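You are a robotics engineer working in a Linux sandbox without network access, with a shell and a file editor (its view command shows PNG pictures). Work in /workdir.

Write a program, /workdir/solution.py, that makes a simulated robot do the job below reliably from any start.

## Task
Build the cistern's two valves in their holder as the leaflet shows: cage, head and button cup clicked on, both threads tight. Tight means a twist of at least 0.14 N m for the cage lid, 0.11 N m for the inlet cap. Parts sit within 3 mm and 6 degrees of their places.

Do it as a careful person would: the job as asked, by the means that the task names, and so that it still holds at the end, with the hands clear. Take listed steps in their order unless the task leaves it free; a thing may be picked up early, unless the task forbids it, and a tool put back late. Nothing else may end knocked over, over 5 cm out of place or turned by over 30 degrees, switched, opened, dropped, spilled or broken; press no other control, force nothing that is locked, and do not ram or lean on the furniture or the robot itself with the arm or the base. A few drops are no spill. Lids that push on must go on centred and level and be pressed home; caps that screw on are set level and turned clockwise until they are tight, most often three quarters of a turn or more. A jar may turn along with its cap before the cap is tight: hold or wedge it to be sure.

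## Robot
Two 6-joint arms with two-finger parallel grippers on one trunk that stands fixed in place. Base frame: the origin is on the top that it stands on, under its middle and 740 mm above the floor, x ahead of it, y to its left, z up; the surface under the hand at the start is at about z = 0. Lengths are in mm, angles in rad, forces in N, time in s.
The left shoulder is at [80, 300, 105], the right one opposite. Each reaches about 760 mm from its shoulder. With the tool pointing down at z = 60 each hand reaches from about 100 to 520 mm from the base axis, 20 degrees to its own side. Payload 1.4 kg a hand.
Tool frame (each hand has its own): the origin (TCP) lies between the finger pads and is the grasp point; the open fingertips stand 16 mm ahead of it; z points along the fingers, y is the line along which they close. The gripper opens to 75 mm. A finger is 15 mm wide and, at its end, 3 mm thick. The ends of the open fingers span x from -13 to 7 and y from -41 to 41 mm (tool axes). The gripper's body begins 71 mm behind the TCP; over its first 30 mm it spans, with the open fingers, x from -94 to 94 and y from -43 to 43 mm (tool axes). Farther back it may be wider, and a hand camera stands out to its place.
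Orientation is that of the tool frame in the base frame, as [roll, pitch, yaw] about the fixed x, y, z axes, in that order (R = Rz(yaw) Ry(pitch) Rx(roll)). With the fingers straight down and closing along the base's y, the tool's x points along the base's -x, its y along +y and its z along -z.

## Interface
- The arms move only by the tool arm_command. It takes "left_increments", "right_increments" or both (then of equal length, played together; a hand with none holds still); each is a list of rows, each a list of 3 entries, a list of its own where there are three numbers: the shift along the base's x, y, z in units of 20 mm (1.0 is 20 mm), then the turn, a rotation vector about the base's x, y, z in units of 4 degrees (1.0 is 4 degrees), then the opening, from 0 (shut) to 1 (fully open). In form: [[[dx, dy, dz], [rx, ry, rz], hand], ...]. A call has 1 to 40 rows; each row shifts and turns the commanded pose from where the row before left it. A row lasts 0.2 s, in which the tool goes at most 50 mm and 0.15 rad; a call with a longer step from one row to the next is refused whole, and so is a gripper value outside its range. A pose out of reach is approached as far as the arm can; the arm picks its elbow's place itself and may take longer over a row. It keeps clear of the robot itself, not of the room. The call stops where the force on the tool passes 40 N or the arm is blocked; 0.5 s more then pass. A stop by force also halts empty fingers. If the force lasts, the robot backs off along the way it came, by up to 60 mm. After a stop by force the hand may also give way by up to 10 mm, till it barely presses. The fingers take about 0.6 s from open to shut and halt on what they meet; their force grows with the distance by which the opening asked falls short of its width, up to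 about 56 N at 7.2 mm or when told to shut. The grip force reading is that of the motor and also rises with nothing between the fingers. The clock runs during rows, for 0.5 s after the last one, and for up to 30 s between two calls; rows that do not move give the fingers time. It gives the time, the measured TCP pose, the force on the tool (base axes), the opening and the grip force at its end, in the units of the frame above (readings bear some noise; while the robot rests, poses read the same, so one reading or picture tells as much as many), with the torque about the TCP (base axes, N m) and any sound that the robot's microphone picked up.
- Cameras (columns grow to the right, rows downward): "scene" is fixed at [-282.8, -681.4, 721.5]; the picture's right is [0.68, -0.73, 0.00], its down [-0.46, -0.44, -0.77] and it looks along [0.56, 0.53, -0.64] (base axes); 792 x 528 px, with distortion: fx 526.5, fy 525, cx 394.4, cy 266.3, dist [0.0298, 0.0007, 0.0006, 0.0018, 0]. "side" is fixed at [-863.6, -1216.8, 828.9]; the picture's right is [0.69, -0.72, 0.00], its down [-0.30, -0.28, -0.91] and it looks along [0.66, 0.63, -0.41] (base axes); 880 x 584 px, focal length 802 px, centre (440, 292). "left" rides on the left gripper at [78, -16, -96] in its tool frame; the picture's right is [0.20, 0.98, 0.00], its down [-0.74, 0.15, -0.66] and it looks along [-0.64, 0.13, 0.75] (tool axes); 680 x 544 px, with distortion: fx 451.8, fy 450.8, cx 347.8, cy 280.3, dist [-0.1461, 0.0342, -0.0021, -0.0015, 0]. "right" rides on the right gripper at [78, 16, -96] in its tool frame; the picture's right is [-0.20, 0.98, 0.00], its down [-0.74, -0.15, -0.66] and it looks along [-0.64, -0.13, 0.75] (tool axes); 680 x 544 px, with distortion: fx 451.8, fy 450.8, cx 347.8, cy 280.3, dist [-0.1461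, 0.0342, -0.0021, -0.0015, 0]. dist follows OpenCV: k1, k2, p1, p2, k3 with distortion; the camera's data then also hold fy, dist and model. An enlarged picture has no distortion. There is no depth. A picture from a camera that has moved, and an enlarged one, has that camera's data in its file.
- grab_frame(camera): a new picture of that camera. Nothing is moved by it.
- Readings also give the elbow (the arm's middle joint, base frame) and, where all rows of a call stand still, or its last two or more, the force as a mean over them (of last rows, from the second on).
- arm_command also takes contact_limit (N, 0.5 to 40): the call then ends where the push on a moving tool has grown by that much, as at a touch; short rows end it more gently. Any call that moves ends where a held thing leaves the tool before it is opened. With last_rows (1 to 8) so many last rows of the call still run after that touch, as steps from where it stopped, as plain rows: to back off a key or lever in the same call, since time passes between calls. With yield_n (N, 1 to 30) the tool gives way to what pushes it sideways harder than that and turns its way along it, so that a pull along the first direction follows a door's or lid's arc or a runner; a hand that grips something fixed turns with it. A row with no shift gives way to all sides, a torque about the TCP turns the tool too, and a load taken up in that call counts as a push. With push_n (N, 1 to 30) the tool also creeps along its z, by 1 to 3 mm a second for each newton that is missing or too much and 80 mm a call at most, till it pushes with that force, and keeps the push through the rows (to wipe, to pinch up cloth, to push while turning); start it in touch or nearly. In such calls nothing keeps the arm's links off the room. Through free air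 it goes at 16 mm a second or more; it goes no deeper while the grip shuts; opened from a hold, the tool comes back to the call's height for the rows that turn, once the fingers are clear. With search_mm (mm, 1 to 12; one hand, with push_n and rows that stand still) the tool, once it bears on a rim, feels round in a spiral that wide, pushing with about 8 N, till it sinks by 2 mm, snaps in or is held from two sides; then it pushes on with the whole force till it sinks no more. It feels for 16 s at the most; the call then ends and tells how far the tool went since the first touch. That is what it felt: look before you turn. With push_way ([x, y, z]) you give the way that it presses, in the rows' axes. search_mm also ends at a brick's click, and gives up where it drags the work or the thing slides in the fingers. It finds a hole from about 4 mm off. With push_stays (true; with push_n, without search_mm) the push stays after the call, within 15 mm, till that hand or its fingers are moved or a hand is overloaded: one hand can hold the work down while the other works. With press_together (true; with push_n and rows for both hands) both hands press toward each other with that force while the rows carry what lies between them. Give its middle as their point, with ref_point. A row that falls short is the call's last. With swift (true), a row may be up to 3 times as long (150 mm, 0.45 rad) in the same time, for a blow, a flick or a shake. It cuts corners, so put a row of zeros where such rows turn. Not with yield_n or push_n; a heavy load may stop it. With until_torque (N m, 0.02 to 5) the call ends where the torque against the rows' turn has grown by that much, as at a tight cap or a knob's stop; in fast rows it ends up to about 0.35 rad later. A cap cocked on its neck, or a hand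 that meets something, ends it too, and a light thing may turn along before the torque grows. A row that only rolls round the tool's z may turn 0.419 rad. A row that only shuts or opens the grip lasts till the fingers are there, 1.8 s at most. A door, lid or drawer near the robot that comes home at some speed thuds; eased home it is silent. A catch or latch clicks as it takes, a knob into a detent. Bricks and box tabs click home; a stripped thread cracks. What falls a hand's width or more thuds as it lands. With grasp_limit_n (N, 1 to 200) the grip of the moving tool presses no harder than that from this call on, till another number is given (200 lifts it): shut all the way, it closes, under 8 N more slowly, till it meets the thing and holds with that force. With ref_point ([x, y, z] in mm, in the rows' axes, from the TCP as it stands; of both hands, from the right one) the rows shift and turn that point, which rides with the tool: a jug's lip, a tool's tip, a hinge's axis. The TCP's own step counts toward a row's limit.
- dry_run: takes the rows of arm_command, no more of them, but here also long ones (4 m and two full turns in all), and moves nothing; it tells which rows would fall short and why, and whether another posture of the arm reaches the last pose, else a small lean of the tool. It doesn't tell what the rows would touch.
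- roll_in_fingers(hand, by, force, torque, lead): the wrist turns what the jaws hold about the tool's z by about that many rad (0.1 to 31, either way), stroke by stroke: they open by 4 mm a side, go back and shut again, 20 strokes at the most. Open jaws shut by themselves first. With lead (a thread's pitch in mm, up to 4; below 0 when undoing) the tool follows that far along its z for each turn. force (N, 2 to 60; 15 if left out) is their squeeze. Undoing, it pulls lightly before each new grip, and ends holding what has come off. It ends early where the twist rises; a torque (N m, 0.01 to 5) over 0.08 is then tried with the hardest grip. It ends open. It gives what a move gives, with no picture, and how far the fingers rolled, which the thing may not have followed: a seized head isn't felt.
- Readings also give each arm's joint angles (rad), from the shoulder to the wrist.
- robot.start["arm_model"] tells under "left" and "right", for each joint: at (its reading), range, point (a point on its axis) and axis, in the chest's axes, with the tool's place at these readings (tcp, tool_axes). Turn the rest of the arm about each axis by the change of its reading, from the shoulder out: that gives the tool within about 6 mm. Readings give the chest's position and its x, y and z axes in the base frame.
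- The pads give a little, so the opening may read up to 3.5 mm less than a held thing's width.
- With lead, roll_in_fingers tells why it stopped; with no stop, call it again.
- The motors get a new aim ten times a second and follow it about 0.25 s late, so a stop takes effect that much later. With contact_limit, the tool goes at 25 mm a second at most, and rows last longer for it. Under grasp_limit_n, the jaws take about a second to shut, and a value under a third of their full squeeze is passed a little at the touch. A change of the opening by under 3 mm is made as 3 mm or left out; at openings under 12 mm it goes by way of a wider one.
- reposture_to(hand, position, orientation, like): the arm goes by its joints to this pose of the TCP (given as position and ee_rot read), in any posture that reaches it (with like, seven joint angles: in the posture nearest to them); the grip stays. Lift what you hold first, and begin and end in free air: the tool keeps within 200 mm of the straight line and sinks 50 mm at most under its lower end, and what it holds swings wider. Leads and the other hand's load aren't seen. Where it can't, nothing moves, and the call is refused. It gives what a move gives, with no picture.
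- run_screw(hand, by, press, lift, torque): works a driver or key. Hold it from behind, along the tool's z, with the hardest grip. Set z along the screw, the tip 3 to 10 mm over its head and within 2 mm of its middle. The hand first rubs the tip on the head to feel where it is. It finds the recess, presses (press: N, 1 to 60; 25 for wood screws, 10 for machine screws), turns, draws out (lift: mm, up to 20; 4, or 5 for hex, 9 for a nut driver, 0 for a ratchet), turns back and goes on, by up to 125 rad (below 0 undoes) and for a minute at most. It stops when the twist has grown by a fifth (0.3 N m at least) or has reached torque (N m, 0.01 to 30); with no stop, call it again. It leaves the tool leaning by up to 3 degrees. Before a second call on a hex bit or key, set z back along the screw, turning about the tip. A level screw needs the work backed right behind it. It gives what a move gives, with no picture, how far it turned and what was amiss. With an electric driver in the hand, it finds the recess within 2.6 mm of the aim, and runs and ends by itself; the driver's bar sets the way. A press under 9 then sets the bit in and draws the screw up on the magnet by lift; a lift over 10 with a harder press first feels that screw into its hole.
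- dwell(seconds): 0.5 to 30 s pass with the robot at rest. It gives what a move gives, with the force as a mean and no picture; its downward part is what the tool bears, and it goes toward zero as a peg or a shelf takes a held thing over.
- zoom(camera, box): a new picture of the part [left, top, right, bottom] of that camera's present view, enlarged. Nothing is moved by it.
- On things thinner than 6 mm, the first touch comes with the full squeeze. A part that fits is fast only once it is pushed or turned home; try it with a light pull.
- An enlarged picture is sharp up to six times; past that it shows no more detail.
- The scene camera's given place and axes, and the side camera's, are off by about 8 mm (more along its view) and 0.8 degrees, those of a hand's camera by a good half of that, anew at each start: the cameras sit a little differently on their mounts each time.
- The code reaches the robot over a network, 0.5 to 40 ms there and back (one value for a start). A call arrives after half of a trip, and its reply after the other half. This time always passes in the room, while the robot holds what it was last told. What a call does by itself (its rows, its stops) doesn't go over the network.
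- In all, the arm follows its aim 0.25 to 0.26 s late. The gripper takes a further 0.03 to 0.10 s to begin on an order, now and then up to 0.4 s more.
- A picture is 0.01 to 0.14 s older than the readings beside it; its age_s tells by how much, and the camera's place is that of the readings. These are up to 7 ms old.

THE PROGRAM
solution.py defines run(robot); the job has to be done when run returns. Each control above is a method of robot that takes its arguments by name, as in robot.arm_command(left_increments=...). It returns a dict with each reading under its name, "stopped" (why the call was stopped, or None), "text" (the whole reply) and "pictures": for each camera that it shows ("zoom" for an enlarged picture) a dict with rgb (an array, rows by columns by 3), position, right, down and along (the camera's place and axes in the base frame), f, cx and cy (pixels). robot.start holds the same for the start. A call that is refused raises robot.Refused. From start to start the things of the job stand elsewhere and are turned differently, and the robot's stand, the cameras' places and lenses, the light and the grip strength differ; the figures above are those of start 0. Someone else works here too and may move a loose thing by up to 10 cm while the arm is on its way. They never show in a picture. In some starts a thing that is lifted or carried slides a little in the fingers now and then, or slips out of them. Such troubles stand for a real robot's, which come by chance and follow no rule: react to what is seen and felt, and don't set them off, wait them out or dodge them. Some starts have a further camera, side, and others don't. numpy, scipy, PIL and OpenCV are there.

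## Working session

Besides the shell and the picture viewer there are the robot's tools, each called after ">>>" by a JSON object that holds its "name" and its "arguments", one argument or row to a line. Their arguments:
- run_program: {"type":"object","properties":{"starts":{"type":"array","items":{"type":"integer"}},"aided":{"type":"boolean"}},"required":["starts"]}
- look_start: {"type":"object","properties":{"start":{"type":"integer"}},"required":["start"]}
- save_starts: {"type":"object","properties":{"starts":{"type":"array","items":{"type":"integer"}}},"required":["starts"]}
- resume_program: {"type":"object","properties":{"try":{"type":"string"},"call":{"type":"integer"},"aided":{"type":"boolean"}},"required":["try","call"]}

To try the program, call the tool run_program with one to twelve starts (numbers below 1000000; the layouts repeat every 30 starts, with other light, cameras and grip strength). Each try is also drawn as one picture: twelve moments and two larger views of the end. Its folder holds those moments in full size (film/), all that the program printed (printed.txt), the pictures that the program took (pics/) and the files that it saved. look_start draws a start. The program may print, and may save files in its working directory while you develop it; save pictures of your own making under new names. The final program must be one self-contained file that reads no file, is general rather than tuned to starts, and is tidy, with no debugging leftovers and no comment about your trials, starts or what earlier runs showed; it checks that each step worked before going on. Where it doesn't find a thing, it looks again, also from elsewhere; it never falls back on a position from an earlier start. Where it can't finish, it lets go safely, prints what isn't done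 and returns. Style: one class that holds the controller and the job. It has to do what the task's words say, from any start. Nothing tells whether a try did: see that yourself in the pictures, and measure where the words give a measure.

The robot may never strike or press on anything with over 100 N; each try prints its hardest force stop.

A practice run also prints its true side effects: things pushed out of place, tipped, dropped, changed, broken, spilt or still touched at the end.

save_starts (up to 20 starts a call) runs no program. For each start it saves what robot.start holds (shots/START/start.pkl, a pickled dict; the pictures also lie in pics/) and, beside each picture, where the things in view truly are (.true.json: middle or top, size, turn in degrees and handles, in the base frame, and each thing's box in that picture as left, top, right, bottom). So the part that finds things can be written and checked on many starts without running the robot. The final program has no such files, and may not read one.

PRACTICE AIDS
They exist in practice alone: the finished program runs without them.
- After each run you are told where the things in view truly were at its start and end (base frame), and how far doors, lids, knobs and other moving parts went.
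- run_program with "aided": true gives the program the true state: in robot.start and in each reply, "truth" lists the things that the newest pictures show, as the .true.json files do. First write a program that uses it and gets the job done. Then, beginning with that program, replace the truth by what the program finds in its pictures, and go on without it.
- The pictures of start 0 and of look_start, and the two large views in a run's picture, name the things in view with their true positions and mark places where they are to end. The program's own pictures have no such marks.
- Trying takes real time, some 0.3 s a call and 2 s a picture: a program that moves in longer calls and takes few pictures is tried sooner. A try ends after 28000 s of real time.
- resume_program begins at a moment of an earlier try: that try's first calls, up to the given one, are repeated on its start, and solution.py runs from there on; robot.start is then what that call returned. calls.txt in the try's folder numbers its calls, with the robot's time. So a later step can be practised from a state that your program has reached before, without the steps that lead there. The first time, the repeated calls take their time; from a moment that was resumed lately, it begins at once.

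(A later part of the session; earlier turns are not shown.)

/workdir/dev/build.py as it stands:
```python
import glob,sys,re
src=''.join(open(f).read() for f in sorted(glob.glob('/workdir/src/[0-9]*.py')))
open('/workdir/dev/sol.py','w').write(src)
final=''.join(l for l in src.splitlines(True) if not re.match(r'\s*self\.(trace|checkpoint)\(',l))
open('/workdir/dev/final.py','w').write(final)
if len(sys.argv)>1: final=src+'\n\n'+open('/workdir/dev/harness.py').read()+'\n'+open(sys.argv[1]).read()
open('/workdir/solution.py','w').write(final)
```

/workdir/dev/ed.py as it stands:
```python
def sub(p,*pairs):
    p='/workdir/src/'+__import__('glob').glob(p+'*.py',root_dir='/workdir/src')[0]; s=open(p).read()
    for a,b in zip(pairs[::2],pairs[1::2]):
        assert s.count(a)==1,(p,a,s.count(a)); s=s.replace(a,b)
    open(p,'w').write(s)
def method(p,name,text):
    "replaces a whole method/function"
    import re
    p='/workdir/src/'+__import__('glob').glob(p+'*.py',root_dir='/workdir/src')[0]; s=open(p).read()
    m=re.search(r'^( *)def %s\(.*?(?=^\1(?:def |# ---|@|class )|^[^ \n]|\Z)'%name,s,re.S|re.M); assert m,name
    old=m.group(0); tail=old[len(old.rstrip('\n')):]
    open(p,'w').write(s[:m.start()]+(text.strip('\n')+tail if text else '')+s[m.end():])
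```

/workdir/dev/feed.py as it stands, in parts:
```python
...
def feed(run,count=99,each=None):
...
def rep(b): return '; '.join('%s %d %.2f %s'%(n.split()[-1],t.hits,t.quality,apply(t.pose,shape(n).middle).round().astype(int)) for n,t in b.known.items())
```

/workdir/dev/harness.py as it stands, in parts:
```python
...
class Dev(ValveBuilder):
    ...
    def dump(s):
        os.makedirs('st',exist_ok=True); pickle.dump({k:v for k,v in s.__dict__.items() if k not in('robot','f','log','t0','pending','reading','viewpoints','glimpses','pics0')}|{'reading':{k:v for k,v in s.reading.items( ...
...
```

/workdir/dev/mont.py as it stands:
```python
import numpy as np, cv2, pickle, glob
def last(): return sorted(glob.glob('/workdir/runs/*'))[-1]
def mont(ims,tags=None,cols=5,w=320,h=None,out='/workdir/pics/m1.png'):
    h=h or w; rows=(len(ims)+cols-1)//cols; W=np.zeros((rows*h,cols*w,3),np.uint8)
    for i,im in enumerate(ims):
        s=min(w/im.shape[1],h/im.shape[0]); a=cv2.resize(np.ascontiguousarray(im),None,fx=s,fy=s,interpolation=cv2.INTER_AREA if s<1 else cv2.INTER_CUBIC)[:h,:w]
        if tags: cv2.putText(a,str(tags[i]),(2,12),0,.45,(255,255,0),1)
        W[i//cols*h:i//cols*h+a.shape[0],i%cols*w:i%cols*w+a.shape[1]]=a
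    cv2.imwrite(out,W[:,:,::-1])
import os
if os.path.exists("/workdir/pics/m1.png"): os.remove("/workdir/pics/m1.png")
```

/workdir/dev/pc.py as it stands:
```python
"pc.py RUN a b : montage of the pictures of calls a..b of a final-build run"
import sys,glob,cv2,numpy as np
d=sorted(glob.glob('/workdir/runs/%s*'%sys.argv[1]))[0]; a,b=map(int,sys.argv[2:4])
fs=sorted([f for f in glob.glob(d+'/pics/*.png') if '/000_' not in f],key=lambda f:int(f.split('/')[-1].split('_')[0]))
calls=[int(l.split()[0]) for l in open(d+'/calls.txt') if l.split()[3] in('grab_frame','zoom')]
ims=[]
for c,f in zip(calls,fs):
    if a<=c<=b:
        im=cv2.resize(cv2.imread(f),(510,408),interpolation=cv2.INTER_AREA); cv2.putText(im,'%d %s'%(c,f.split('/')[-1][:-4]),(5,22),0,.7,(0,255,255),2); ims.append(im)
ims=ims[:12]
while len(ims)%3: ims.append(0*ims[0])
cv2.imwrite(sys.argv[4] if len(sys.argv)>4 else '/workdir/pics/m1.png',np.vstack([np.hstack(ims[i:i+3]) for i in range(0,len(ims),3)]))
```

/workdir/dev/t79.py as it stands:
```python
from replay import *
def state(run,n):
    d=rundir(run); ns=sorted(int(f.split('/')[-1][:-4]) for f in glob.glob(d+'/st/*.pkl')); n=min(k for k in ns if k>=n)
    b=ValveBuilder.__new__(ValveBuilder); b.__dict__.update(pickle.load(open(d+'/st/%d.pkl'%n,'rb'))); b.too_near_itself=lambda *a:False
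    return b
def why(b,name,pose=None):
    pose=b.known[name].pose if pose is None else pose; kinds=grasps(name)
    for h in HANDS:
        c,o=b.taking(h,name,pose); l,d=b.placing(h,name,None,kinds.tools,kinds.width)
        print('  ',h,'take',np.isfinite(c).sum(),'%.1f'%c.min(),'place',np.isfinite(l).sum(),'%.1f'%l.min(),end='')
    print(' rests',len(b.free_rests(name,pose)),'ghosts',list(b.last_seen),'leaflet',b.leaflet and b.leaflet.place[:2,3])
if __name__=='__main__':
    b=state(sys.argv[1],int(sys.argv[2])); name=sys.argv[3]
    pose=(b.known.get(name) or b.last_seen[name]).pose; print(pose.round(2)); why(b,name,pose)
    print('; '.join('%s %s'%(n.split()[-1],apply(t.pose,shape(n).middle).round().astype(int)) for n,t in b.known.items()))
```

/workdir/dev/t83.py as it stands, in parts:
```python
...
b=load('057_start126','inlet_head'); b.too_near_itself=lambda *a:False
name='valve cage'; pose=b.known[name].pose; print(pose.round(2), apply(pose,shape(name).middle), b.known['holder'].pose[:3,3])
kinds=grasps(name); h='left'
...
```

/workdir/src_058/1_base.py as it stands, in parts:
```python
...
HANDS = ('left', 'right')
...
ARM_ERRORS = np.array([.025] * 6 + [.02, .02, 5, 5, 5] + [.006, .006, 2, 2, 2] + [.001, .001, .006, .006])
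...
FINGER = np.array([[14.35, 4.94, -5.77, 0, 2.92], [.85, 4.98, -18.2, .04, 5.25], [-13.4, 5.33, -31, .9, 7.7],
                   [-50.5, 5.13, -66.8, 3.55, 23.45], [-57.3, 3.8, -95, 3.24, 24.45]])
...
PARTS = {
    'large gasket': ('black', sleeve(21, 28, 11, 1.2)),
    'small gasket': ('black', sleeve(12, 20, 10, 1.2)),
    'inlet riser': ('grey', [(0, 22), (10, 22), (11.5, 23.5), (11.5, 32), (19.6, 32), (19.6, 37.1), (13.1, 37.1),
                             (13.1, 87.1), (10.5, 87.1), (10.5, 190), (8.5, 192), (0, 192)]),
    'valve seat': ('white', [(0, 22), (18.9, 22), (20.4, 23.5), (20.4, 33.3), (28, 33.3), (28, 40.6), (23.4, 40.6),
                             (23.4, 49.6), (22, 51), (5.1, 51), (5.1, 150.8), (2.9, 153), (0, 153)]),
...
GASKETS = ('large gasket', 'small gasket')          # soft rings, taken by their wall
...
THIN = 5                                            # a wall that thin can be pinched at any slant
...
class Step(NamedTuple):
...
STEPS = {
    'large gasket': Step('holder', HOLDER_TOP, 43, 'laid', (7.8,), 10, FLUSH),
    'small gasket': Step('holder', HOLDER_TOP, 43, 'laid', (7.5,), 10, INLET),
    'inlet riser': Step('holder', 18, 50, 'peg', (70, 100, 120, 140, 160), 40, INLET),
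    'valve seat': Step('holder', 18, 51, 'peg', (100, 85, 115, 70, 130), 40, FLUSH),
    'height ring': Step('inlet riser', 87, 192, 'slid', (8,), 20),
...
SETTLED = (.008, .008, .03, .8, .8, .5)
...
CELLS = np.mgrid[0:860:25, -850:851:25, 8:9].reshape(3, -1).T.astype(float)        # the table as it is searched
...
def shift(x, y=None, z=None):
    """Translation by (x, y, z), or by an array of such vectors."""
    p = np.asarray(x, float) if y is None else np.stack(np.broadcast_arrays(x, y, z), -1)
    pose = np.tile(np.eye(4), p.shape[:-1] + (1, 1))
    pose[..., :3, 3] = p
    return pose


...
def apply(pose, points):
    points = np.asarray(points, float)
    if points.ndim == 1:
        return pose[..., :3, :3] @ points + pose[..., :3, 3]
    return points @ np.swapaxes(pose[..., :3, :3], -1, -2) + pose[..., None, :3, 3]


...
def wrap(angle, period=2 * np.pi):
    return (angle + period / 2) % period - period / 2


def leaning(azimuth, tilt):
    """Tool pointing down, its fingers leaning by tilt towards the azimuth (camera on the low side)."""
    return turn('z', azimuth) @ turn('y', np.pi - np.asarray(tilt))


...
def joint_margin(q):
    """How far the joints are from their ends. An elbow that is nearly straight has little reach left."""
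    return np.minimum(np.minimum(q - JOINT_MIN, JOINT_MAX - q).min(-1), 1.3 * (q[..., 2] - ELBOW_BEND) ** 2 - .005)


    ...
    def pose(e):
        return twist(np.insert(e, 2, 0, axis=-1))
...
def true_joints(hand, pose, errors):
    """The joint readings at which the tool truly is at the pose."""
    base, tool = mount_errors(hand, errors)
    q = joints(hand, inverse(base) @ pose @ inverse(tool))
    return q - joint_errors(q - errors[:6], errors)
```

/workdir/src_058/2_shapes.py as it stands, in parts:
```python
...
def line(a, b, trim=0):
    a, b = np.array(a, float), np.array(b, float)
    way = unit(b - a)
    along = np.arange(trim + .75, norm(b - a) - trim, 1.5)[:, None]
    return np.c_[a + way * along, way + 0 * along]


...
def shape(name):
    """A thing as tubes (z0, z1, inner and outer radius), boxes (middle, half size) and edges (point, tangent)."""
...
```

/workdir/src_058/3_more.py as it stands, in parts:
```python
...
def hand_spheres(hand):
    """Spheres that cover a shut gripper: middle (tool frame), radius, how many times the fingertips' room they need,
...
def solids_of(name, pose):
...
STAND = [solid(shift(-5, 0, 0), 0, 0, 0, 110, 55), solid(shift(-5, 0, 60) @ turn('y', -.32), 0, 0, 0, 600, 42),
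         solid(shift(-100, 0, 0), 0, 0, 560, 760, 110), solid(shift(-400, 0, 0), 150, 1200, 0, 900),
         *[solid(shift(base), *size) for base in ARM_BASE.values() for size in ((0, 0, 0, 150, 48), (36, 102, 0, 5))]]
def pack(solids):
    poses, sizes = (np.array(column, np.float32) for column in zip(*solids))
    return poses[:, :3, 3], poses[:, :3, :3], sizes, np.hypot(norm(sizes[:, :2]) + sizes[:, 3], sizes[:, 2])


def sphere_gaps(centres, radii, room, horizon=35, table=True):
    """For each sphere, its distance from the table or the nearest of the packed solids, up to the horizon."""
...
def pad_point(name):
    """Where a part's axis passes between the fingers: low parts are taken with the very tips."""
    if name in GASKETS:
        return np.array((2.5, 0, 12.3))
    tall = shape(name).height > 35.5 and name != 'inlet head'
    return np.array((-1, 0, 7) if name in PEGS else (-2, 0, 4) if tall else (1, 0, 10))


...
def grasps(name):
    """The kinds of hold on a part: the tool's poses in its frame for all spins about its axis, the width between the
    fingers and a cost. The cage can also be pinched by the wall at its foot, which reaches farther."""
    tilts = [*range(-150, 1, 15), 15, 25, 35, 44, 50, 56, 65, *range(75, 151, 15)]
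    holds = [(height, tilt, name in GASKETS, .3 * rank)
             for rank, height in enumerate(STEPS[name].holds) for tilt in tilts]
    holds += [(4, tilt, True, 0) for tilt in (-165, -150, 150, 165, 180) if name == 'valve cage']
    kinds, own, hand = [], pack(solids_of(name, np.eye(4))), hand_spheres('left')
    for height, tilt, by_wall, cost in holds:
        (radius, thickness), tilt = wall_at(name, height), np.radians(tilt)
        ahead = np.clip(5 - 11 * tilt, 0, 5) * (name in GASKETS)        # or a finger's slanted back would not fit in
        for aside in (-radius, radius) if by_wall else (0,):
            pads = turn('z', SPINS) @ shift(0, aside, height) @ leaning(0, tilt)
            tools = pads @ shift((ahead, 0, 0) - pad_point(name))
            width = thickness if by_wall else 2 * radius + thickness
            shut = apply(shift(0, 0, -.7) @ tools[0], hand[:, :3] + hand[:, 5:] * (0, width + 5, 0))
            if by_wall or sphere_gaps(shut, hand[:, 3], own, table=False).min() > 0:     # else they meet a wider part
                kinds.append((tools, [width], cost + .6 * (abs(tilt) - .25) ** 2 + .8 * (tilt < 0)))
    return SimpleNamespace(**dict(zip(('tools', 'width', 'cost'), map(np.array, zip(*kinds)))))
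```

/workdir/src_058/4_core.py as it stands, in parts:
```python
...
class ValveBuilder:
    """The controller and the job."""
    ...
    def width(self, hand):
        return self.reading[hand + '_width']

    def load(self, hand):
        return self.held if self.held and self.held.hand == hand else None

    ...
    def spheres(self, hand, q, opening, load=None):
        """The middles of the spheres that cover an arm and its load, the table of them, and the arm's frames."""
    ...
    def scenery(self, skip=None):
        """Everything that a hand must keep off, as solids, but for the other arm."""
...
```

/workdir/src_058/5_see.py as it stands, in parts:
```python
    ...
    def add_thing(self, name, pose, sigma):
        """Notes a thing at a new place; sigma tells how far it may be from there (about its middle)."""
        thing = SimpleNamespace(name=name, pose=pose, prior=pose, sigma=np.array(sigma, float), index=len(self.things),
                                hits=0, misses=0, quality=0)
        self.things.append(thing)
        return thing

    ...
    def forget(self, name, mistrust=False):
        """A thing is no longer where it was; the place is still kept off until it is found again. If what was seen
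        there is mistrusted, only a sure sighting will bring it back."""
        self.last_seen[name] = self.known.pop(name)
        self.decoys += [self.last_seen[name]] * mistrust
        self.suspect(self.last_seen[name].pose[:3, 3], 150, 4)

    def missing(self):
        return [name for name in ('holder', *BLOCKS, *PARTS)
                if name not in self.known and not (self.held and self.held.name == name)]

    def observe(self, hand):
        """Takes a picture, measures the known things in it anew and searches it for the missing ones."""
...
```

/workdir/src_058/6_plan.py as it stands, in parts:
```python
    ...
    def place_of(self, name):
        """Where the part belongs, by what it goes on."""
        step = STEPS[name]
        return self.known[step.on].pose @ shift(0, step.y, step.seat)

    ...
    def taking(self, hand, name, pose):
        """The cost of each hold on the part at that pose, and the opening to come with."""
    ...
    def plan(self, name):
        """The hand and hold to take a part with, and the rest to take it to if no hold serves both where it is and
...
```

```bash
cd /workdir/dev; export OMP_NUM_THREADS=1; awk '$1>585&&$1<672{printf "%s:%s:%s ",$1,$2,substr($4,1,4)}' ../runs/058_start186/calls.txt; python pc.py 058_start186 628 666
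```

```text
586:635.4:arm_ 587:636.6:arm_ 588:637.7:arm_ 589:638.8:arm_ 590:639.8:arm_ 591:642.5:arm_ 592:643.4:arm_ 593:644.6:arm_ 594:646.1:arm_ 595:646.2:grab 596:646.5:zoom 597:653.5:arm_ 598:653.5:grab 599:657.2:arm_ 600:657.2:grab 601:660.7:arm_ 602:660.7:grab 603:665.1:arm_ 604:665.1:grab 605:668.5:arm_ 606:668.5:grab 607:672.4:arm_ 608:672.4:grab 609:676.2:arm_ 610:676.2:grab 611:685.1:arm_ 612:685.1:grab 613:695.9:arm_ 614:696.8:arm_ 615:696.8:grab 616:700.3:arm_ 617:700.4:grab 618:702.7:arm_ 619:703.5:arm_ 620:703.5:grab 621:704.5:arm_ 622:705.3:arm_ 623:706.0:arm_ 624:706.8:arm_ 625:707.5:arm_ 626:709.0:arm_ 627:710.4:arm_ 628:710.4:grab 629:715.3:arm_ 630:715.4:grab 631:716.5:arm_ 632:717.2:arm_ 633:718.0:arm_ 634:718.7:arm_ 635:719.5:arm_ 636:720.4:arm_ 637:721.6:arm_ 638:723.1:arm_ 639:723.1:grab 640:732.3:arm_ 641:733.2:arm_ 642:733.3:grab 643:738.9:arm_ 644:738.9:grab 645:741.2:arm_ 646:741.9:arm_ 647:742.0:grab 648:743.1:arm_ 649:743.9:arm_ 650:744.6:arm_ 651:746.2:arm_ 652:747.5:arm_ 653:747.6:grab 654:750.2:arm_ 655:751.1:arm_ 656:751.2:grab 657:759.2:arm_ 658:759.3:grab 659:761.5:arm_ 660:762.2:arm_ 661:763.2:arm_ 662:764.3:arm_ 663:765.9:arm_ 664:765.9:grab 665:766.8:dry_ 666:766.8:dry_ 667:769.5:arm_ 668:770.4:arm_ 669:770.5:grab 670:774.0:arm_ 671:774.1:grab 
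```

View /workdir/pics/m1.png

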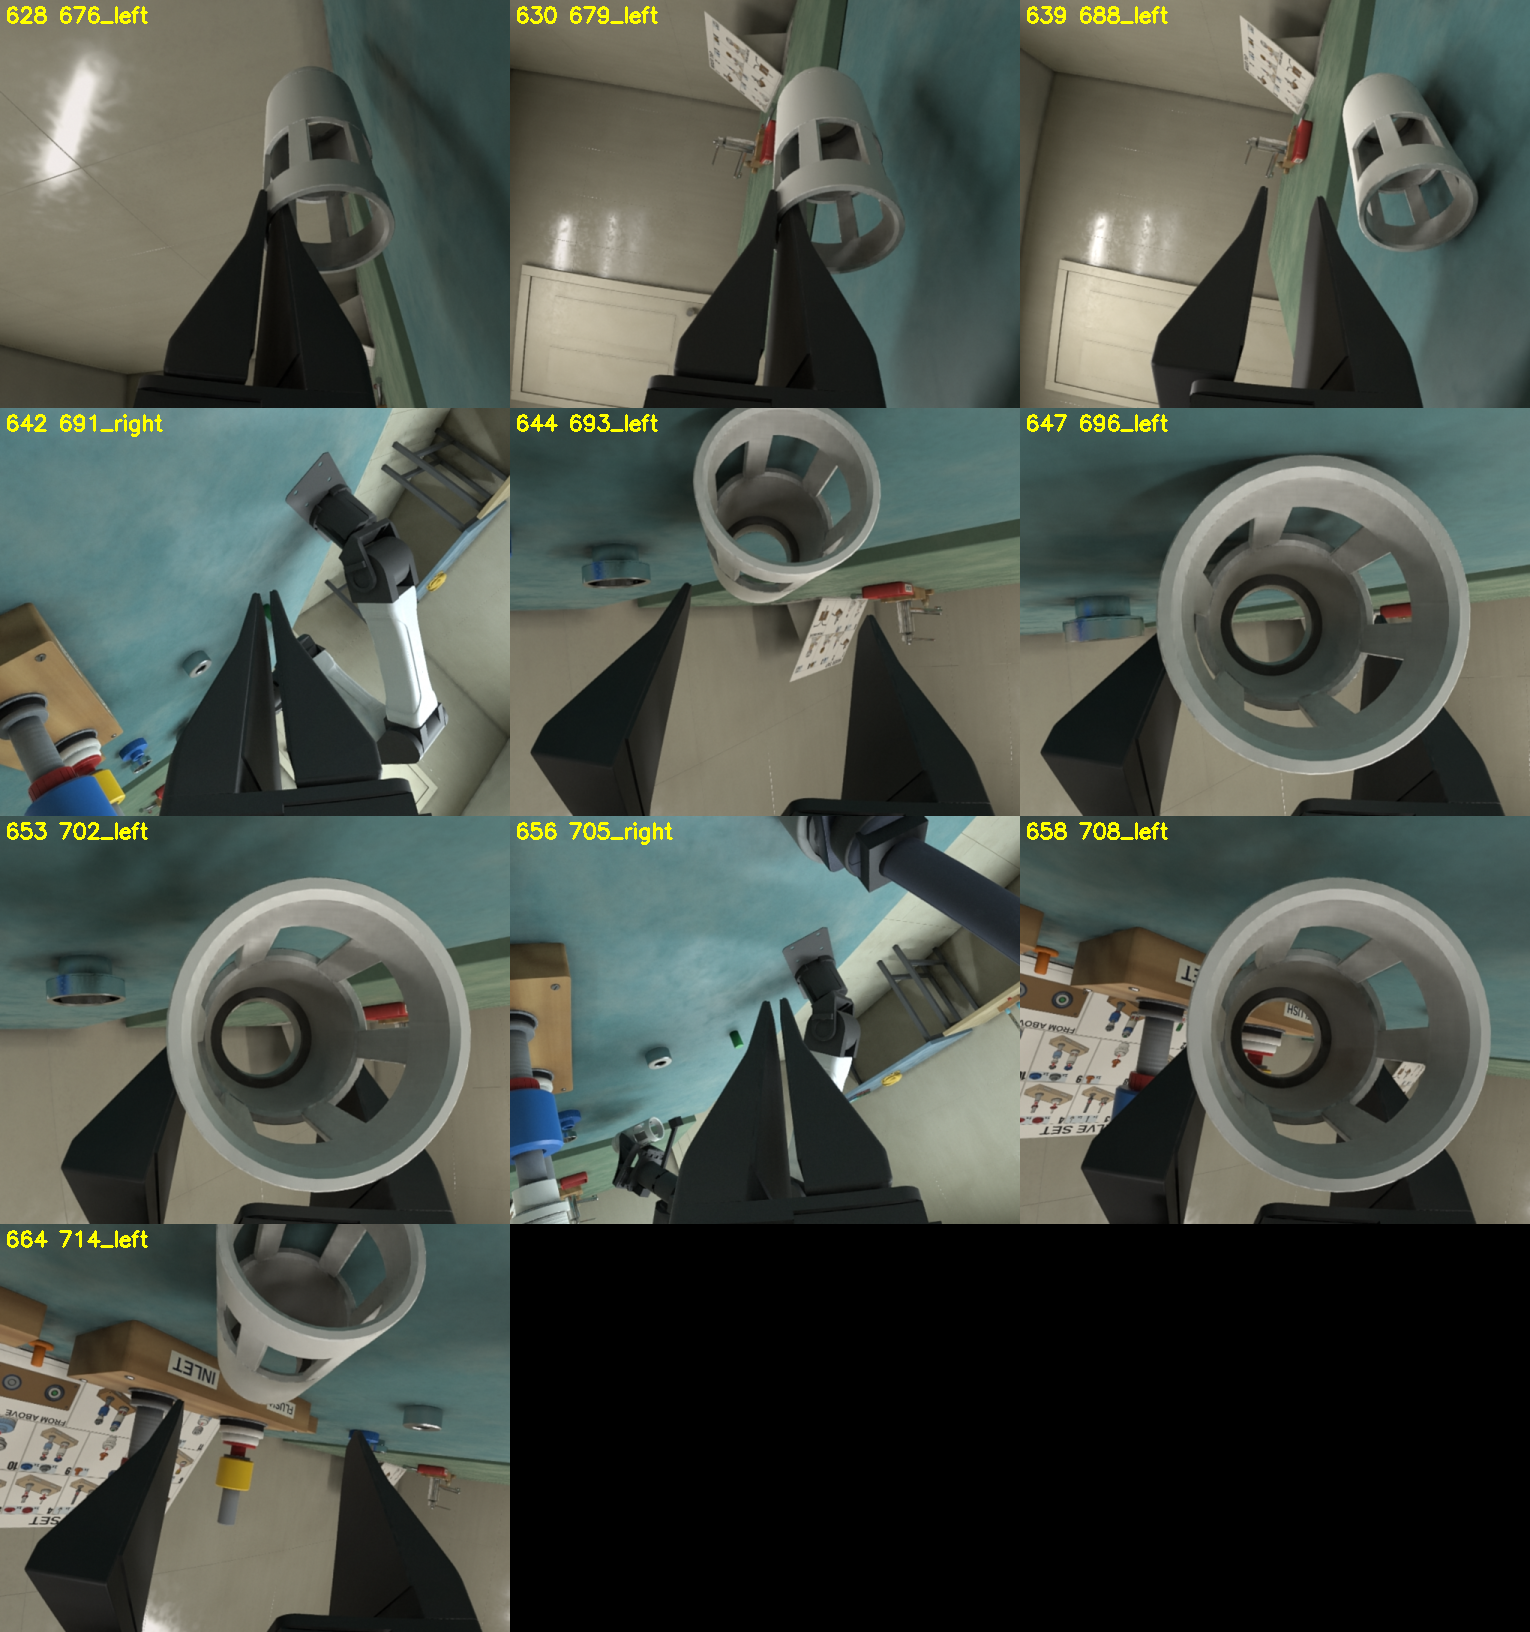

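```bash
cd /workdir/dev; export OMP_NUM_THREADS=1; python pc.py 058_start186 597 618; cat > t84.py <<'EOF'
from feed import *
from t79 import why
import sys
run='058_start186'
b=feed(run,16); b.too_near_itself=lambda *a:False
print(rep(b)); R=b.robot
calls=[int(l.split()[0]) for l in open(R.dir+'/calls.txt') if l.split()[3] in('grab_frame','zoom')]
name='valve cage'
for n in list(b.known):
    if n in PARTS and list(STEPS).index(n)<10: del b.known[n]
for c,f in zip(calls,R.files):
    if 597<=c<=612:
        if name in b.known: b.forget(name,mistrust=True)
        R.cur,R.w=f,4; v=b.observe(f.split('_')[-1][:-4])
        if name in b.known:
            t=b.known[name]; print(c,'%.2f'%t.quality,apply(t.pose,shape(name).middle),t.pose[:3,2])
            b.known['valve seat']=b.add_thing('valve seat',b.place_of('valve seat'),SETTLED); why(b,name); del b.known['valve seat']
        else: print(c,'-')
EOF
python t84.py
```

```text
float 8 0.95 [416 226  18]; lid 6 0.87 [637 352  14]; diaphragm 3 0.81 [ 403 -131   13]; holder 9 0.95 [407  60  20]; block 8 1.00 [583 193  13]; float 6 0.95 [475 -15  24]; tube 6 0.82 [678 150  43]; gasket 5 0.84 [336 480   6]; ring 4 0.83 [298 112   7]; gasket 5 0.98 [317 243   5]; ring 4 0.71 [368 300  11]; seat 6 0.82 [540 244  77]; block 2 0.95 [ 278 -112   13]; riser 2 0.80 [136  -1  16]; seal 2 0.85 [136 216   8]; cage 4 0.84 [832 254  28]; cup 3 0.75 [717 420  13]; stud 2 0.79 [247 378  16]; head 1 0.82 [ 251 -257   19]; cap 1 0.73 [ 187 -208   15]
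598 0.84 [833.27 253.82  27.57] [ 0.88 -0.48  0.01]
   left take 1 6.2 place 144 0.9   right take 0 inf place 61 4.4 rests 22 ghosts [] leaflet [187.   28.5]
600 0.85 [833.13 253.73  27.41] [ 0.88 -0.48  0.01]
   left take 1 6.1 place 144 0.9   right take 0 inf place 61 4.4 rests 22 ghosts [] leaflet [187.   28.5]
602 0.85 [833.05 253.72  27.47] [ 0.88 -0.48  0.01]
   left take 1 6.2 place 144 0.9   right take 0 inf place 61 4.4 rests 22 ghosts [] leaflet [187.   28.5]
604 0.85 [833.55 253.17  27.48] [ 0.88 -0.48  0.01]
   left take 1 6.8 place 144 0.9   right take 0 inf place 61 4.4 rests 22 ghosts [] leaflet [187.   28.5]
606 0.84 [833.69 253.14  27.61] [ 0.88 -0.48  0.01]
   left take 1 6.8 place 144 0.9   right take 0 inf place 61 4.4 rests 22 ghosts [] leaflet [187.   28.5]
608 0.84 [833.69 253.18  27.66] [ 0.88 -0.48  0.01]
   left take 1 6.8 place 144 0.9   right take 0 inf place 61 4.4 rests 22 ghosts [] leaflet [187.   28.5]
610 0.85 [833.58 253.03  27.85] [ 0.88 -0.48  0.01]
   left take 2 5.5 place 144 0.9   right take 0 inf place 61 4.4 rests 22 ghosts [] leaflet [187.   28.5]
612 -
```

View /workdir/pics/m1.png

```text
The path /workdir/pics/m1.png does not exist. Please provide a valid path.
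```

```bash
cd /workdir/dev; export OMP_NUM_THREADS=1; cat > t85.py <<'EOF'
from replay import *
name='valve cage'; own=pack(solids_of(name,np.eye(4))); hand=hand_spheres('left')
poly=np.array([(f[1],0,f[0]) for f in FINGER[:3]][::-1]+[(f[2],0,f[0]) for f in FINGER[:3]])
pts=np.concatenate([np.linspace(a,b,40) for a,b in zip(poly[:-1],poly[1:])])
for tilt in (-135,-150,-158,-165,180,165,150):
  for height in (4,1,-2):
    row=[]
    for ahead in (-4,-2,0,2,4,6):
        tool=shift(0,26,height)@leaning(0,np.radians(tilt))@shift((ahead,0,0)-pad_point(name))
        g=[(sphere_gaps(apply(tool,hand[:,:3]+hand[:,5:]*(0,o,0)),hand[:,3],own,table=False)/hand[:,4]).min() for o in (17,28)]
        p=apply(tool,pts); p=p[p[:,2]>0]
        row.append('%2d: %4.1f %4.1f x%3.0f..%2.0f d%2.0f'%(ahead,*g,p[:,0].min(),p[:,0].max(),p[:,2].max()))
    print(tilt,height,' | '.join(row))
EOF
python t85.py
```

```text
-135 4 -4:  2.7  6.1 x-13.. 8 d13 | -2:  3.2  5.0 x-11..11 d15 |  0:  2.1  3.8 x-10..14 d16 |  2:  1.2  2.7 x -9..17 d18 |  4:  0.0  1.8 x -7..20 d19 |  6: -1.2  0.8 x -6..22 d20
-135 1 -4:  2.7  7.0 x-13.. 5 d10 | -2:  3.8  6.3 x-11.. 8 d12 |  0:  3.7  5.0 x-10..11 d13 |  2:  2.7  3.8 x -9..14 d15 |  4:  1.4  2.7 x -7..17 d16 |  6:  0.1  1.5 x -6..20 d17
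-135 -2 -4:  2.8  7.0 x-13.. 2 d 7 | -2:  3.8  7.8 x-11.. 5 d 9 |  0:  4.5  6.5 x-10.. 8 d10 |  2:  4.0  5.3 x -9..11 d12 |  4:  2.6  4.2 x -7..14 d13 |  6:  1.6  2.9 x -6..16 d14
-150 4 -4:  2.4  6.5 x-14.. 6 d14 | -2:  3.6  7.4 x-12.. 8 d15 |  0:  4.2  6.3 x-11..10 d16 |  2:  3.5  5.1 x -9..13 d17 |  4:  2.6  4.0 x -8..15 d18 |  6:  1.6  2.9 x -6..17 d19
-150 1 -4:  2.4  6.5 x-13.. 4 d11 | -2:  3.6  7.9 x-12.. 6 d12 |  0:  4.6  7.7 x-10.. 9 d13 |  2:  4.2  6.5 x -9..11 d14 |  4:  2.9  5.4 x -7..13 d15 |  6:  1.6  4.4 x -6..16 d16
-150 -2 -4:  3.2  7.2 x-13.. 2 d 8 | -2:  4.2  8.2 x-11.. 4 d 9 |  0:  4.8  8.8 x-10.. 7 d10 |  2:  5.1  8.1 x -8.. 9 d11 |  4:  4.1  7.0 x -7..11 d12 |  6:  2.7  5.4 x -5..14 d13
-158 4 -4:  2.1  4.9 x-15.. 5 d15 | -2:  2.4  6.1 x-13.. 7 d15 |  0:  3.4  7.5 x-12.. 9 d16 |  2:  3.9  6.6 x-10..11 d17 |  4:  3.0  5.5 x -9..14 d18 |  6:  1.8  4.4 x -7..16 d18
-158 1 -4:  2.3  6.4 x-14.. 4 d12 | -2:  3.6  7.3 x-12.. 6 d12 |  0:  4.6  8.4 x-11.. 8 d13 |  2:  4.8  8.0 x -9..10 d14 |  4:  3.7  6.9 x -8..12 d15 |  6:  2.3  5.3 x -6..14 d15
-158 -2 -4:  2.7  6.6 x-13.. 2 d 9 | -2:  3.8  7.9 x-11.. 4 d 9 |  0:  4.6  8.8 x-10.. 7 d10 |  2:  5.1  8.8 x -8.. 9 d11 |  4:  4.4  8.0 x -6..11 d12 |  6:  3.9  6.4 x -5..13 d12
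-165 4 -4:  1.0  3.9 x-16.. 4 d15 | -2:  1.7  5.3 x-15.. 6 d15 |  0:  2.8  6.7 x-13.. 8 d16 |  2:  4.3  7.2 x-11..10 d16 |  4:  3.5  6.8 x-10..12 d17 |  6:  2.2  5.5 x -8..15 d17
-165 1 -4:  2.3  4.9 x-15.. 3 d12 | -2:  2.9  6.1 x-13.. 5 d12 |  0:  3.6  7.4 x-12.. 7 d13 |  2:  4.7  8.6 x-10.. 9 d13 |  4:  4.3  7.6 x -8..12 d14 |  6:  3.3  6.2 x -6..14 d14
-165 -2 -4:  2.4  6.5 x-13.. 3 d 9 | -2:  3.8  7.6 x-12.. 5 d 9 |  0:  4.6  8.7 x-10.. 7 d10 |  2:  5.2  8.8 x -8.. 9 d10 |  4:  4.3  8.7 x -7..11 d11 |  6:  3.6  7.5 x -5..13 d11
180 4 -4:  0.8  0.9 x-21.. 3 d14 | -2:  0.8  1.6 x-19.. 5 d14 |  0:  1.1  2.8 x-17.. 7 d14 |  2:  2.0  3.9 x-15.. 9 d14 |  4:  2.6  5.0 x-13..11 d14 |  6:  3.2  6.2 x-11..13 d14
180 1 -4:  0.8  3.2 x-18.. 3 d11 | -2:  1.3  3.9 x-16.. 5 d11 |  0:  2.4  4.7 x-14.. 7 d11 |  2:  3.8  5.5 x-12.. 9 d11 |  4:  4.1  6.4 x-10..11 d11 |  6:  3.2  7.1 x -8..13 d11
180 -2 -4:  1.9  3.9 x-15.. 3 d 8 | -2:  2.3  5.3 x-13.. 5 d 8 |  0:  3.2  6.9 x-11.. 7 d 8 |  2:  4.5  7.6 x -9.. 9 d 8 |  4:  4.1  8.3 x -7..11 d 8 |  6:  3.2  7.1 x -5..13 d 8
165 4 -4: -2.7 -3.0 x-30.. 6 d16 | -2: -3.6 -1.3 x-27.. 7 d15 |  0: -2.4  0.4 x-24.. 9 d15 |  2: -0.8  1.4 x-22..11 d14 |  4:  0.9  1.8 x-19..13 d14 |  6:  1.5  2.2 x-16..15 d13
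165 1 -4: -1.7 -1.7 x-25.. 6 d13 | -2: -1.2 -0.7 x-22.. 7 d12 |  0: -0.8  0.9 x-20.. 9 d12 |  2:  0.3  2.6 x-17..11 d11 |  4:  1.8  3.8 x-14..13 d11 |  6:  1.6  4.2 x-11..15 d10
165 -2 -4:  0.8  0.9 x-20.. 6 d10 | -2:  1.3  1.6 x-18.. 7 d 9 |  0:  1.8  2.7 x-15.. 9 d 9 |  2:  2.6  4.1 x-12..11 d 8 |  4:  3.2  5.2 x -9..13 d 8 |  6:  1.6  5.7 x -7..15 d 7
150 4 -4: -2.9 -2.8 x-37.. 8 d17 | -2: -3.6 -2.2 x-36.. 9 d16 |  0: -2.5 -1.6 x-34..11 d15 |  2: -1.1 -1.7 x-32..13 d14 |  4: -0.5 -2.6 x-30..15 d13 |  6: -1.4 -1.9 x-29..16 d12
150 1 -4: -2.9 -2.8 x-37.. 8 d14 | -2: -3.6 -1.3 x-36.. 9 d13 |  0: -2.5 -0.5 x-34..11 d12 |  2: -1.1 -1.1 x-30..13 d11 |  4:  0.2 -0.6 x-25..15 d10 |  6:  0.2  0.1 x-21..16 d 9
150 -2 -4: -2.9 -2.8 x-35.. 8 d11 | -2: -3.4 -1.3 x-30.. 9 d10 |  0: -2.5  0.2 x-26..11 d 9 |  2: -0.8  0.8 x-21..13 d 8 |  4:  0.9  1.4 x-16..15 d 7 |  6:  0.9  2.1 x-11..16 d 6
```

```bash
cd /workdir/dev; export OMP_NUM_THREADS=1; cat > t83.py <<'EOF'
from t79 import *
def blame(b,h,q,opening,name,pose):
    mid,tab,fr=b.spheres(h,q[None],np.array([opening]))
    groups={n:solids_of(n,t.pose) for n,t in b.known.items() if n!=name}; groups['self']=solids_of(name,pose); groups['stand']=STAND
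    sc=b.scenery(); groups['leaflet']=sc[-1:]; groups['wall']=sc[-3:-1]
    res={n:(sphere_gaps(mid,tab[:,3],pack(s),table=False)/tab[:,4])[0] for n,s in groups.items()}
    res['table']=((mid[0,:,2]-tab[:,3])/tab[:,4])
    return ' '.join('%s %.1f(#%d %s)'%(n,res[n].min(),res[n].argmin(),tab[res[n].argmin(),:3].round()) for n in sorted(res,key=lambda n:res[n].min())[:2])
if __name__=='__main__':
  b=load('057_start126','inlet_head'); b.too_near_itself=lambda *a:False
  name='valve cage'; pose=b.known[name].pose
  kinds=grasps(name); h='left'
  tools=pose@kinds.tools
  q=true_joints(h,tools,b.errors[h]); m=joint_margin(q)
  level=(abs(tools[...,2,1])<.55)|(kinds.width<THIN)
  for i,j in zip(*np.nonzero((m>0)&level&(tools[...,2,3]>46))):
    t=kinds.tools[i,0]
    print(i,j,'w%.0f'%kinds.width[i,0],'tilt %.0f'%np.degrees(np.arctan2(-t[2,0],-t[2,2])),'m %.2f'%(m[i,j]),q[i,j],blame(b,h,q[i,j],kinds.width[i,0]+13,name,pose))
EOF
python t83.py
```

```text
64 16 w4 tilt -165 m 0.07 [ 0.13  1.36  0.85 -0.46  0.39 -1.99] table -7.5(#79 [-80.  30. -79.]) cage lid -3.0(#110 [ 0.  0. 74.])
64 17 w4 tilt -165 m 0.29 [ 0.12  1.34  0.9  -0.56  0.35 -1.76] table -3.3(#79 [-80.  30. -79.]) cage lid -2.9(#110 [ 0.  0. 74.])
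64 18 w4 tilt -165 m 0.52 [ 0.11  1.33  0.95 -0.67  0.33 -1.54] cage lid -2.9(#110 [ 0.  0. 74.]) button cup 0.0(#79 [-80.  30. -79.])
64 19 w4 tilt -165 m 0.68 [ 0.1   1.33  0.98 -0.77  0.33 -1.31] cage lid -3.2(#110 [ 0.  0. 74.]) table 0.5(#91 [-12.  30. -79.])
64 20 w4 tilt -165 m 0.67 [ 0.09  1.34  1.   -0.87  0.34 -1.08] cage lid -3.8(#110 [ 0.  0. 74.]) table -2.4(#95 [ 80. -16. -99.])
65 4 w4 tilt -165 m 0.36 [ 0.13  1.46  0.77 -0.83  0.84  0.94] table -12.3(#95 [ 80. -16. -99.]) cage lid -3.6(#110 [ 0.  0. 74.])
65 5 w4 tilt -165 m 0.48 [ 0.12  1.4   0.85 -0.76  0.86  1.27] table -3.5(#95 [ 80. -16. -99.]) cage lid -3.4(#110 [ 0.  0. 74.])
65 6 w4 tilt -165 m 0.46 [ 0.11  1.35  0.91 -0.67  0.87  1.6 ] cage lid -3.3(#110 [ 0.  0. 74.]) table 1.4(#88 [-12. -30. -79.])
65 7 w4 tilt -165 m 0.13 [ 0.1   1.32  0.96 -0.57  0.85  1.93] cage lid -3.4(#110 [ 0.  0. 74.]) table -3.0(#76 [-80. -30. -79.])
66 16 w4 tilt -150 m 0.08 [ 0.06  1.21  1.04 -0.38  0.09 -1.97] table -2.8(#79 [-80.  30. -79.]) cage lid 1.4(#110 [ 0.  0. 74.])
66 17 w4 tilt -150 m 0.30 [ 0.05  1.21  1.11 -0.57  0.03 -1.76] table -0.8(#79 [-80.  30. -79.]) cage lid 0.4(#110 [ 0.  0. 74.])
66 18 w4 tilt -150 m 0.52 [ 0.03  1.24  1.14 -0.77 -0.   -1.54] cage lid -0.5(#110 [ 0.  0. 74.]) table 1.4(#79 [-80.  30. -79.])
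66 19 w4 tilt -150 m 0.59 [ 0.02  1.29  1.13 -0.94  0.   -1.31] cage lid -1.8(#110 [ 0.  0. 74.]) table -1.7(#108 [ -0.   0. 252.])
66 20 w4 tilt -150 m 0.44 [ 0.02  1.37  1.08 -1.09  0.04 -1.09] table -6.3(#108 [ -0.   0. 252.]) cage lid -3.5(#110 [ 0.  0. 74.])
69 3 w4 tilt 150 m 0.36 [-0.04  1.2   0.77 -0.    0.07  0.92] self -1.9(#26 [-20.  -3.  -4.]) cage lid -1.4(#95 [ 80. -16. -99.])
69 4 w4 tilt 150 m 0.66 [-0.07  1.17  0.96 -0.27 -0.04  1.13] self -1.6(#26 [-20.  -3.  -4.]) cage lid -0.3(#95 [ 80. -16. -99.])
69 5 w4 tilt 150 m 0.70 [-0.1   1.19  1.06 -0.51 -0.12  1.36] self -1.6(#37 [-19.  -4. -12.]) cage lid 0.9(#95 [ 80. -16. -99.])
69 6 w4 tilt 150 m 0.46 [-0.12  1.27  1.08 -0.74 -0.15  1.6 ] flush block -2.6(#109 [ 0.  0. 35.]) self -1.6(#37 [-19.  -4. -12.])
69 7 w4 tilt 150 m 0.21 [-0.13  1.39  1.02 -0.93 -0.15  1.85] flush block -8.2(#109 [ 0.  0. 35.]) table -7.6(#76 [-80. -30. -79.])
71 4 w4 tilt 165 m 0.79 [-0.    1.16  1.09 -0.51  0.26  1.13] table -3.2(#95 [ 80. -16. -99.]) self -1.5(#26 [-20.  -3.  -4.])
71 5 w4 tilt 165 m 0.70 [-0.03  1.18  1.15 -0.66  0.21  1.36] button cup -2.3(#95 [ 80. -16. -99.]) self -1.2(#26 [-20.  -3.  -4.])
71 6 w4 tilt 165 m 0.46 [-0.04  1.23  1.17 -0.79  0.19  1.6 ] self -0.8(#26 [-20.  -3.  -4.]) button cup -0.8(#95 [ 80. -16. -99.])
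71 7 w4 tilt 165 m 0.22 [-0.05  1.3   1.15 -0.91  0.19  1.84] table -6.5(#76 [-80. -30. -79.]) self -1.1(#26 [-20.  -3.  -4.])
72 18 w4 tilt -180 m 0.01 [ 0.16  1.62  0.35 -0.36  0.65 -1.54] button cup -0.2(#79 [-80.  30. -79.]) cage lid 0.3(#109 [ 0.  0. 35.])
72 19 w4 tilt -180 m 0.13 [ 0.15  1.49  0.56 -0.45  0.64 -1.28] self 1.0(#31 [-20.   3.  -4.]) cage lid 1.2(#110 [ 0.  0. 74.])
72 20 w4 tilt -180 m 0.27 [ 0.14  1.41  0.7  -0.51  0.63 -1.01] self 1.0(#31 [-20.   3.  -4.]) cage lid 1.4(#110 [ 0.  0. 74.])
73 4 w4 tilt -180 m 0.75 [ 0.07  1.25  1.05 -0.69  0.56  1.08] table -8.2(#95 [ 80. -16. -99.]) button cup -2.8(#95 [ 80. -16. -99.])
73 5 w4 tilt -180 m 0.72 [ 0.05  1.25  1.09 -0.74  0.54  1.34] button cup -6.8(#95 [ 80. -16. -99.]) table -1.3(#95 [ 80. -16. -99.])
73 6 w4 tilt -180 m 0.46 [ 0.04  1.25  1.12 -0.77  0.53  1.6 ] button cup -3.1(#95 [ 80. -16. -99.]) cage lid -1.4(#110 [ 0.  0. 74.])
73 7 w4 tilt -180 m 0.20 [ 0.03  1.28  1.13 -0.8   0.52  1.86] table -5.0(#76 [-80. -30. -79.]) cage lid -2.5(#110 [ 0.  0. 74.])
```

```bash
cd /workdir/dev; export OMP_NUM_THREADS=1; grep -A8 "plan valve cage cost 23" ../runs/057_start126/out.txt | cut -c1-200; for d in ../runs/05[127]_*; do [ -f $d/out.txt ] && grep -E "SETBACK.*(no hand|cannot be set|no free|does not get|cannot get)" $d/out.txt | sed "s|^|$(basename $d) |" | awk '{k=$1" "$4" "$5" "$6" "$7" "$8" "$9; if(k!=p)printf "\n%s: %s", k,$2; else printf " %s",$2; p=k}'; done
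```

```text
466 plan valve cage cost 23.6 left h10 t-180 open 28 rest (array([448., 402.]), array([ 0.7, -0.7,  0. ]))
469 forget full flush ring False
476 gripped 4.30 3.90 49.90
478  held l 0.57 dg 7.7d 7.6 
480  held l 0.76 dg 0.3d 0.4 
486 forget valve cage False
487 plan valve cage cost 3.1 left h72 t90 open 75 rest None
492 SETBACK valve cage it is no longer where it was
492 plan valve cage cost 4.0 left h72 t90 open 75 rest None

051_start11 inlet diaphragm there is no free: 552 554
051_start14 height ring the arm cannot get: 184
051_start17 lift tube the arm cannot get: 340 352
051_start18 inlet riser no hand can take: 96
051_start24 valve cage no hand can take: 500
051_start26 half flush stud it cannot be: 766 769
051_start28 cage lid the arm cannot get: 701
051_start6 flush seal the arm cannot get: 284
051_start6 valve cage it cannot be set: 539 542
051_start6 button cup no hand can take: 862 904 912 916 926 928 930 938
052_start60 button cup there is no free: 834 836 838 839 840
052_start61 flush seal it cannot be set: 262 265 289 292
052_start61 button cup it cannot be set: 1593 1599
052_start62 flush seal no hand can take: 350 352 354 356 358 362
052_start63 valve seat there is no free: 108
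052_start63 flush seal no hand can take: 263 266 268 270 273 311 315 317
052_start64 flush seal it cannot be set: 252 256
052_start66 inlet riser no hand can take: 95 99
052_start66 flush seal no hand can take: 396 492 496 559
052_start68 large gasket the hand does not: 34
052_start68 flush seal it cannot be set: 289 292 326
052_start70 half flush stud it cannot be: 852 855
057_start126 inlet riser no hand can take: 84
057_start126 flush seal the arm cannot get: 230
057_start139 valve seat there is no free: 134
057_start147 inlet riser it cannot be set: 176 179
057_start147 valve cage no hand can take: 545
057_start148 large gasket there is no free: 39
057_start148 valve seat it cannot be set: 160 163
057_start148 cage lid the arm cannot get: 686
057_start161 inlet riser the arm cannot get: 172
057_start161 inlet riser there is no free: 176
057_start164 small gasket no hand can take: 61 65 67 69 75 77 79 83 85 93 95 97 101 103 107 115 117
```

```bash
cd /workdir/dev; export OMP_NUM_THREADS=1; python - <<'EOF'
from ed import *
sub('3',"""    holds += [(4, tilt, True, 0) for tilt in (-165, -150, 150, 165, 180) if name == 'valve cage']
""","""    holds += [(3, tilt, True, 0) for tilt in (-135, -143, -150, -158, -165, 165, 172, 180) if name == 'valve cage']
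""","""        ahead = np.clip(5 - 11 * tilt, 0, 5) * (name in GASKETS)        # or a finger's slanted back would not fit in
""","""        ahead = np.clip(5 - 11 * wrap(tilt, np.pi), 0, 5) * by_wall     # or a finger's slanted back would not fit in
""")
EOF
python build.py; cat > t86.py <<'EOF'
"collects one surveyed state per layout"
from feed import *
out={}; errs=[]
for d in sorted(glob.glob('/workdir/runs/0[45]*'),reverse=True):
    n=int(d.split('start')[-1])%30
    if os.path.exists(d+'/ck_survey.pkl'):
        s=pickle.load(open(d+'/ck_survey.pkl','rb'))
        if d.split('/')[-1]>='048' and len(s['errors']['left'])==len(ARM_ERRORS):
            errs.append(s['errors'])
            if n not in out and all(p in s['known'] for p in ['holder',*PARTS]) and s['leaflet']: out[n]=dict(known=s['known'],leaflet=s['leaflet'],errors=s['errors'],src=d)
print(sorted(out),len(errs))
for d in sorted(glob.glob('/workdir/runs/05[58]*'),reverse=True):
    n=int(d.split('start')[-1])%30
    if n not in out:
        class Done(Exception): pass
        keep=[]
        def each(b,v,i,f):
            keep[:]=[b]
            if b.leaflet and not b.missing(): raise Done
        try: feed(d.split('/')[-1],30,each)
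        except Done: pass
        b=keep[0]; print(d,b.missing())
        if not set(b.missing())&set(PARTS): out[n]=dict(known=b.known,leaflet=b.leaflet,errors=b.errors,src=d)
print(sorted(out)); pickle.dump((out,errs),open('layouts.pkl','wb'))
EOF
timeout 550 python t86.py
```

```text
[0, 1, 2, 3, 4, 5, 6, 7, 8, 9, 10, 11, 12, 13, 14, 15, 16, 17, 18, 19, 20, 21, 22, 23, 24, 25, 26, 27, 28, 29] 71
[0, 1, 2, 3, 4, 5, 6, 7, 8, 9, 10, 11, 12, 13, 14, 15, 16, 17, 18, 19, 20, 21, 22, 23, 24, 25, 26, 27, 28, 29]
```

```bash
cd /workdir/dev; export OMP_NUM_THREADS=1; cat > t87.py <<'EOF'
"t87.py first step samples [move]: plans every step of every layout with other calibrations"
from replay import *
import copy
out,errs=pickle.load(open('layouts.pkl','rb'))
def fresh(n,k):
    b=ValveBuilder.__new__(ValveBuilder); s=copy.deepcopy(out[n]); rng=np.random.default_rng(100*n+k)
    b.__dict__.update(known=s['known'],leaflet=s['leaflet'],errors=s['errors'] if k==0 else errs[rng.integers(len(errs))],last_seen={},shunned={h:[] for h in HANDS},boldness=0,rng=rng,held=None,built=[],things=[],decoys=[],unseen=np.ones(len(CELLS)),astray=set(),play={h:np.zeros(6) for h in HANDS})
    b.too_near_itself=lambda *a:False; b.clear_up=lambda n:None; b.trace=lambda *a:None
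    return b
def put(b,name):
    b.known[name]=b.add_thing(name,b.place_of(name),SETTLED); b.built.append(name)
def upto(n,k,name):
    b=fresh(n,k)
    for p in STEPS:
        if p==name: return b
        put(b,p)
if __name__=='__main__':
  first,step,samples=map(int,sys.argv[1:4])
  for n in range(first,30,step):
    for k in range(samples):
        b=fresh(n,k); line=[]; t0=time.time()
        for name in STEPS:
            pose=b.known[name].pose; cnt=sum(np.isfinite(b.taking(h,name,pose)[0]).sum() for h in HANDS)
            try: p=b.plan(name); c=p.cost; r=p.rest is not None
            except Setback: c=np.inf; r=0
            if c>15 or cnt<5: line.append('%s n%d c%.0f%s %s'%(name,cnt,c,'R'*r,apply(pose,shape(name).middle).round().astype(int)))
            put(b,name)
        print(n,k,'%.0fs'%(time.time()-t0),'; '.join(line),flush=True)
EOF
(python t87.py 0 2 3 > /tmp/a0.txt 2>&1 &); timeout 570 python t87.py 1 2 3 > /tmp/a1.txt 2>&1; sort -n /tmp/a0.txt /tmp/a1.txt | awk 'NF>3'; wc -l /tmp/a?.txt
```

```text
4 0 4s cage lid n4 c3 [602 689  14]
4 1 5s cage lid n4 c3 [602 689  14]
4 2 4s cage lid n3 c4 [602 689  14]
6 0 6s inlet riser n84 cinf [138  -1  17]; valve cage n3 c25R [834 255  29]; button cup n3 c3 [718 421  13]
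6 1 7s valve cage n3 c30R [834 255  29]; button cup n3 c3 [718 421  13]
6 2 6s valve cage n2 cinf [834 255  29]; button cup n3 c3 [718 421  13]
9 1 6s inlet head n209 cinf [ 147 -194   19]
17 0 5s button cup n2 c5 [159 297  14]
17 1 6s button cup n3 c5 [159 297  14]
17 2 7s button cup n3 c5 [159 297  14]
20 0 6s height ring n4 c6R [134 240   7]
20 1 6s height ring n3 c6R [134 240   7]
20 2 5s height ring n4 c6R [134 240   7]
23 0 5s inlet diaphragm n2 c5R [ 143 -283   13]
23 1 5s inlet diaphragm n3 c6R [ 143 -283   13]
23 2 5s inlet diaphragm n2 c5R [ 143 -283   13]
27 1 5s inlet riser n4 c8R [ 430 -469   16]
27 2 5s inlet riser n4 c8R [ 430 -469   16]
  42 /tmp/a0.txt
  45 /tmp/a1.txt
  87 total
```

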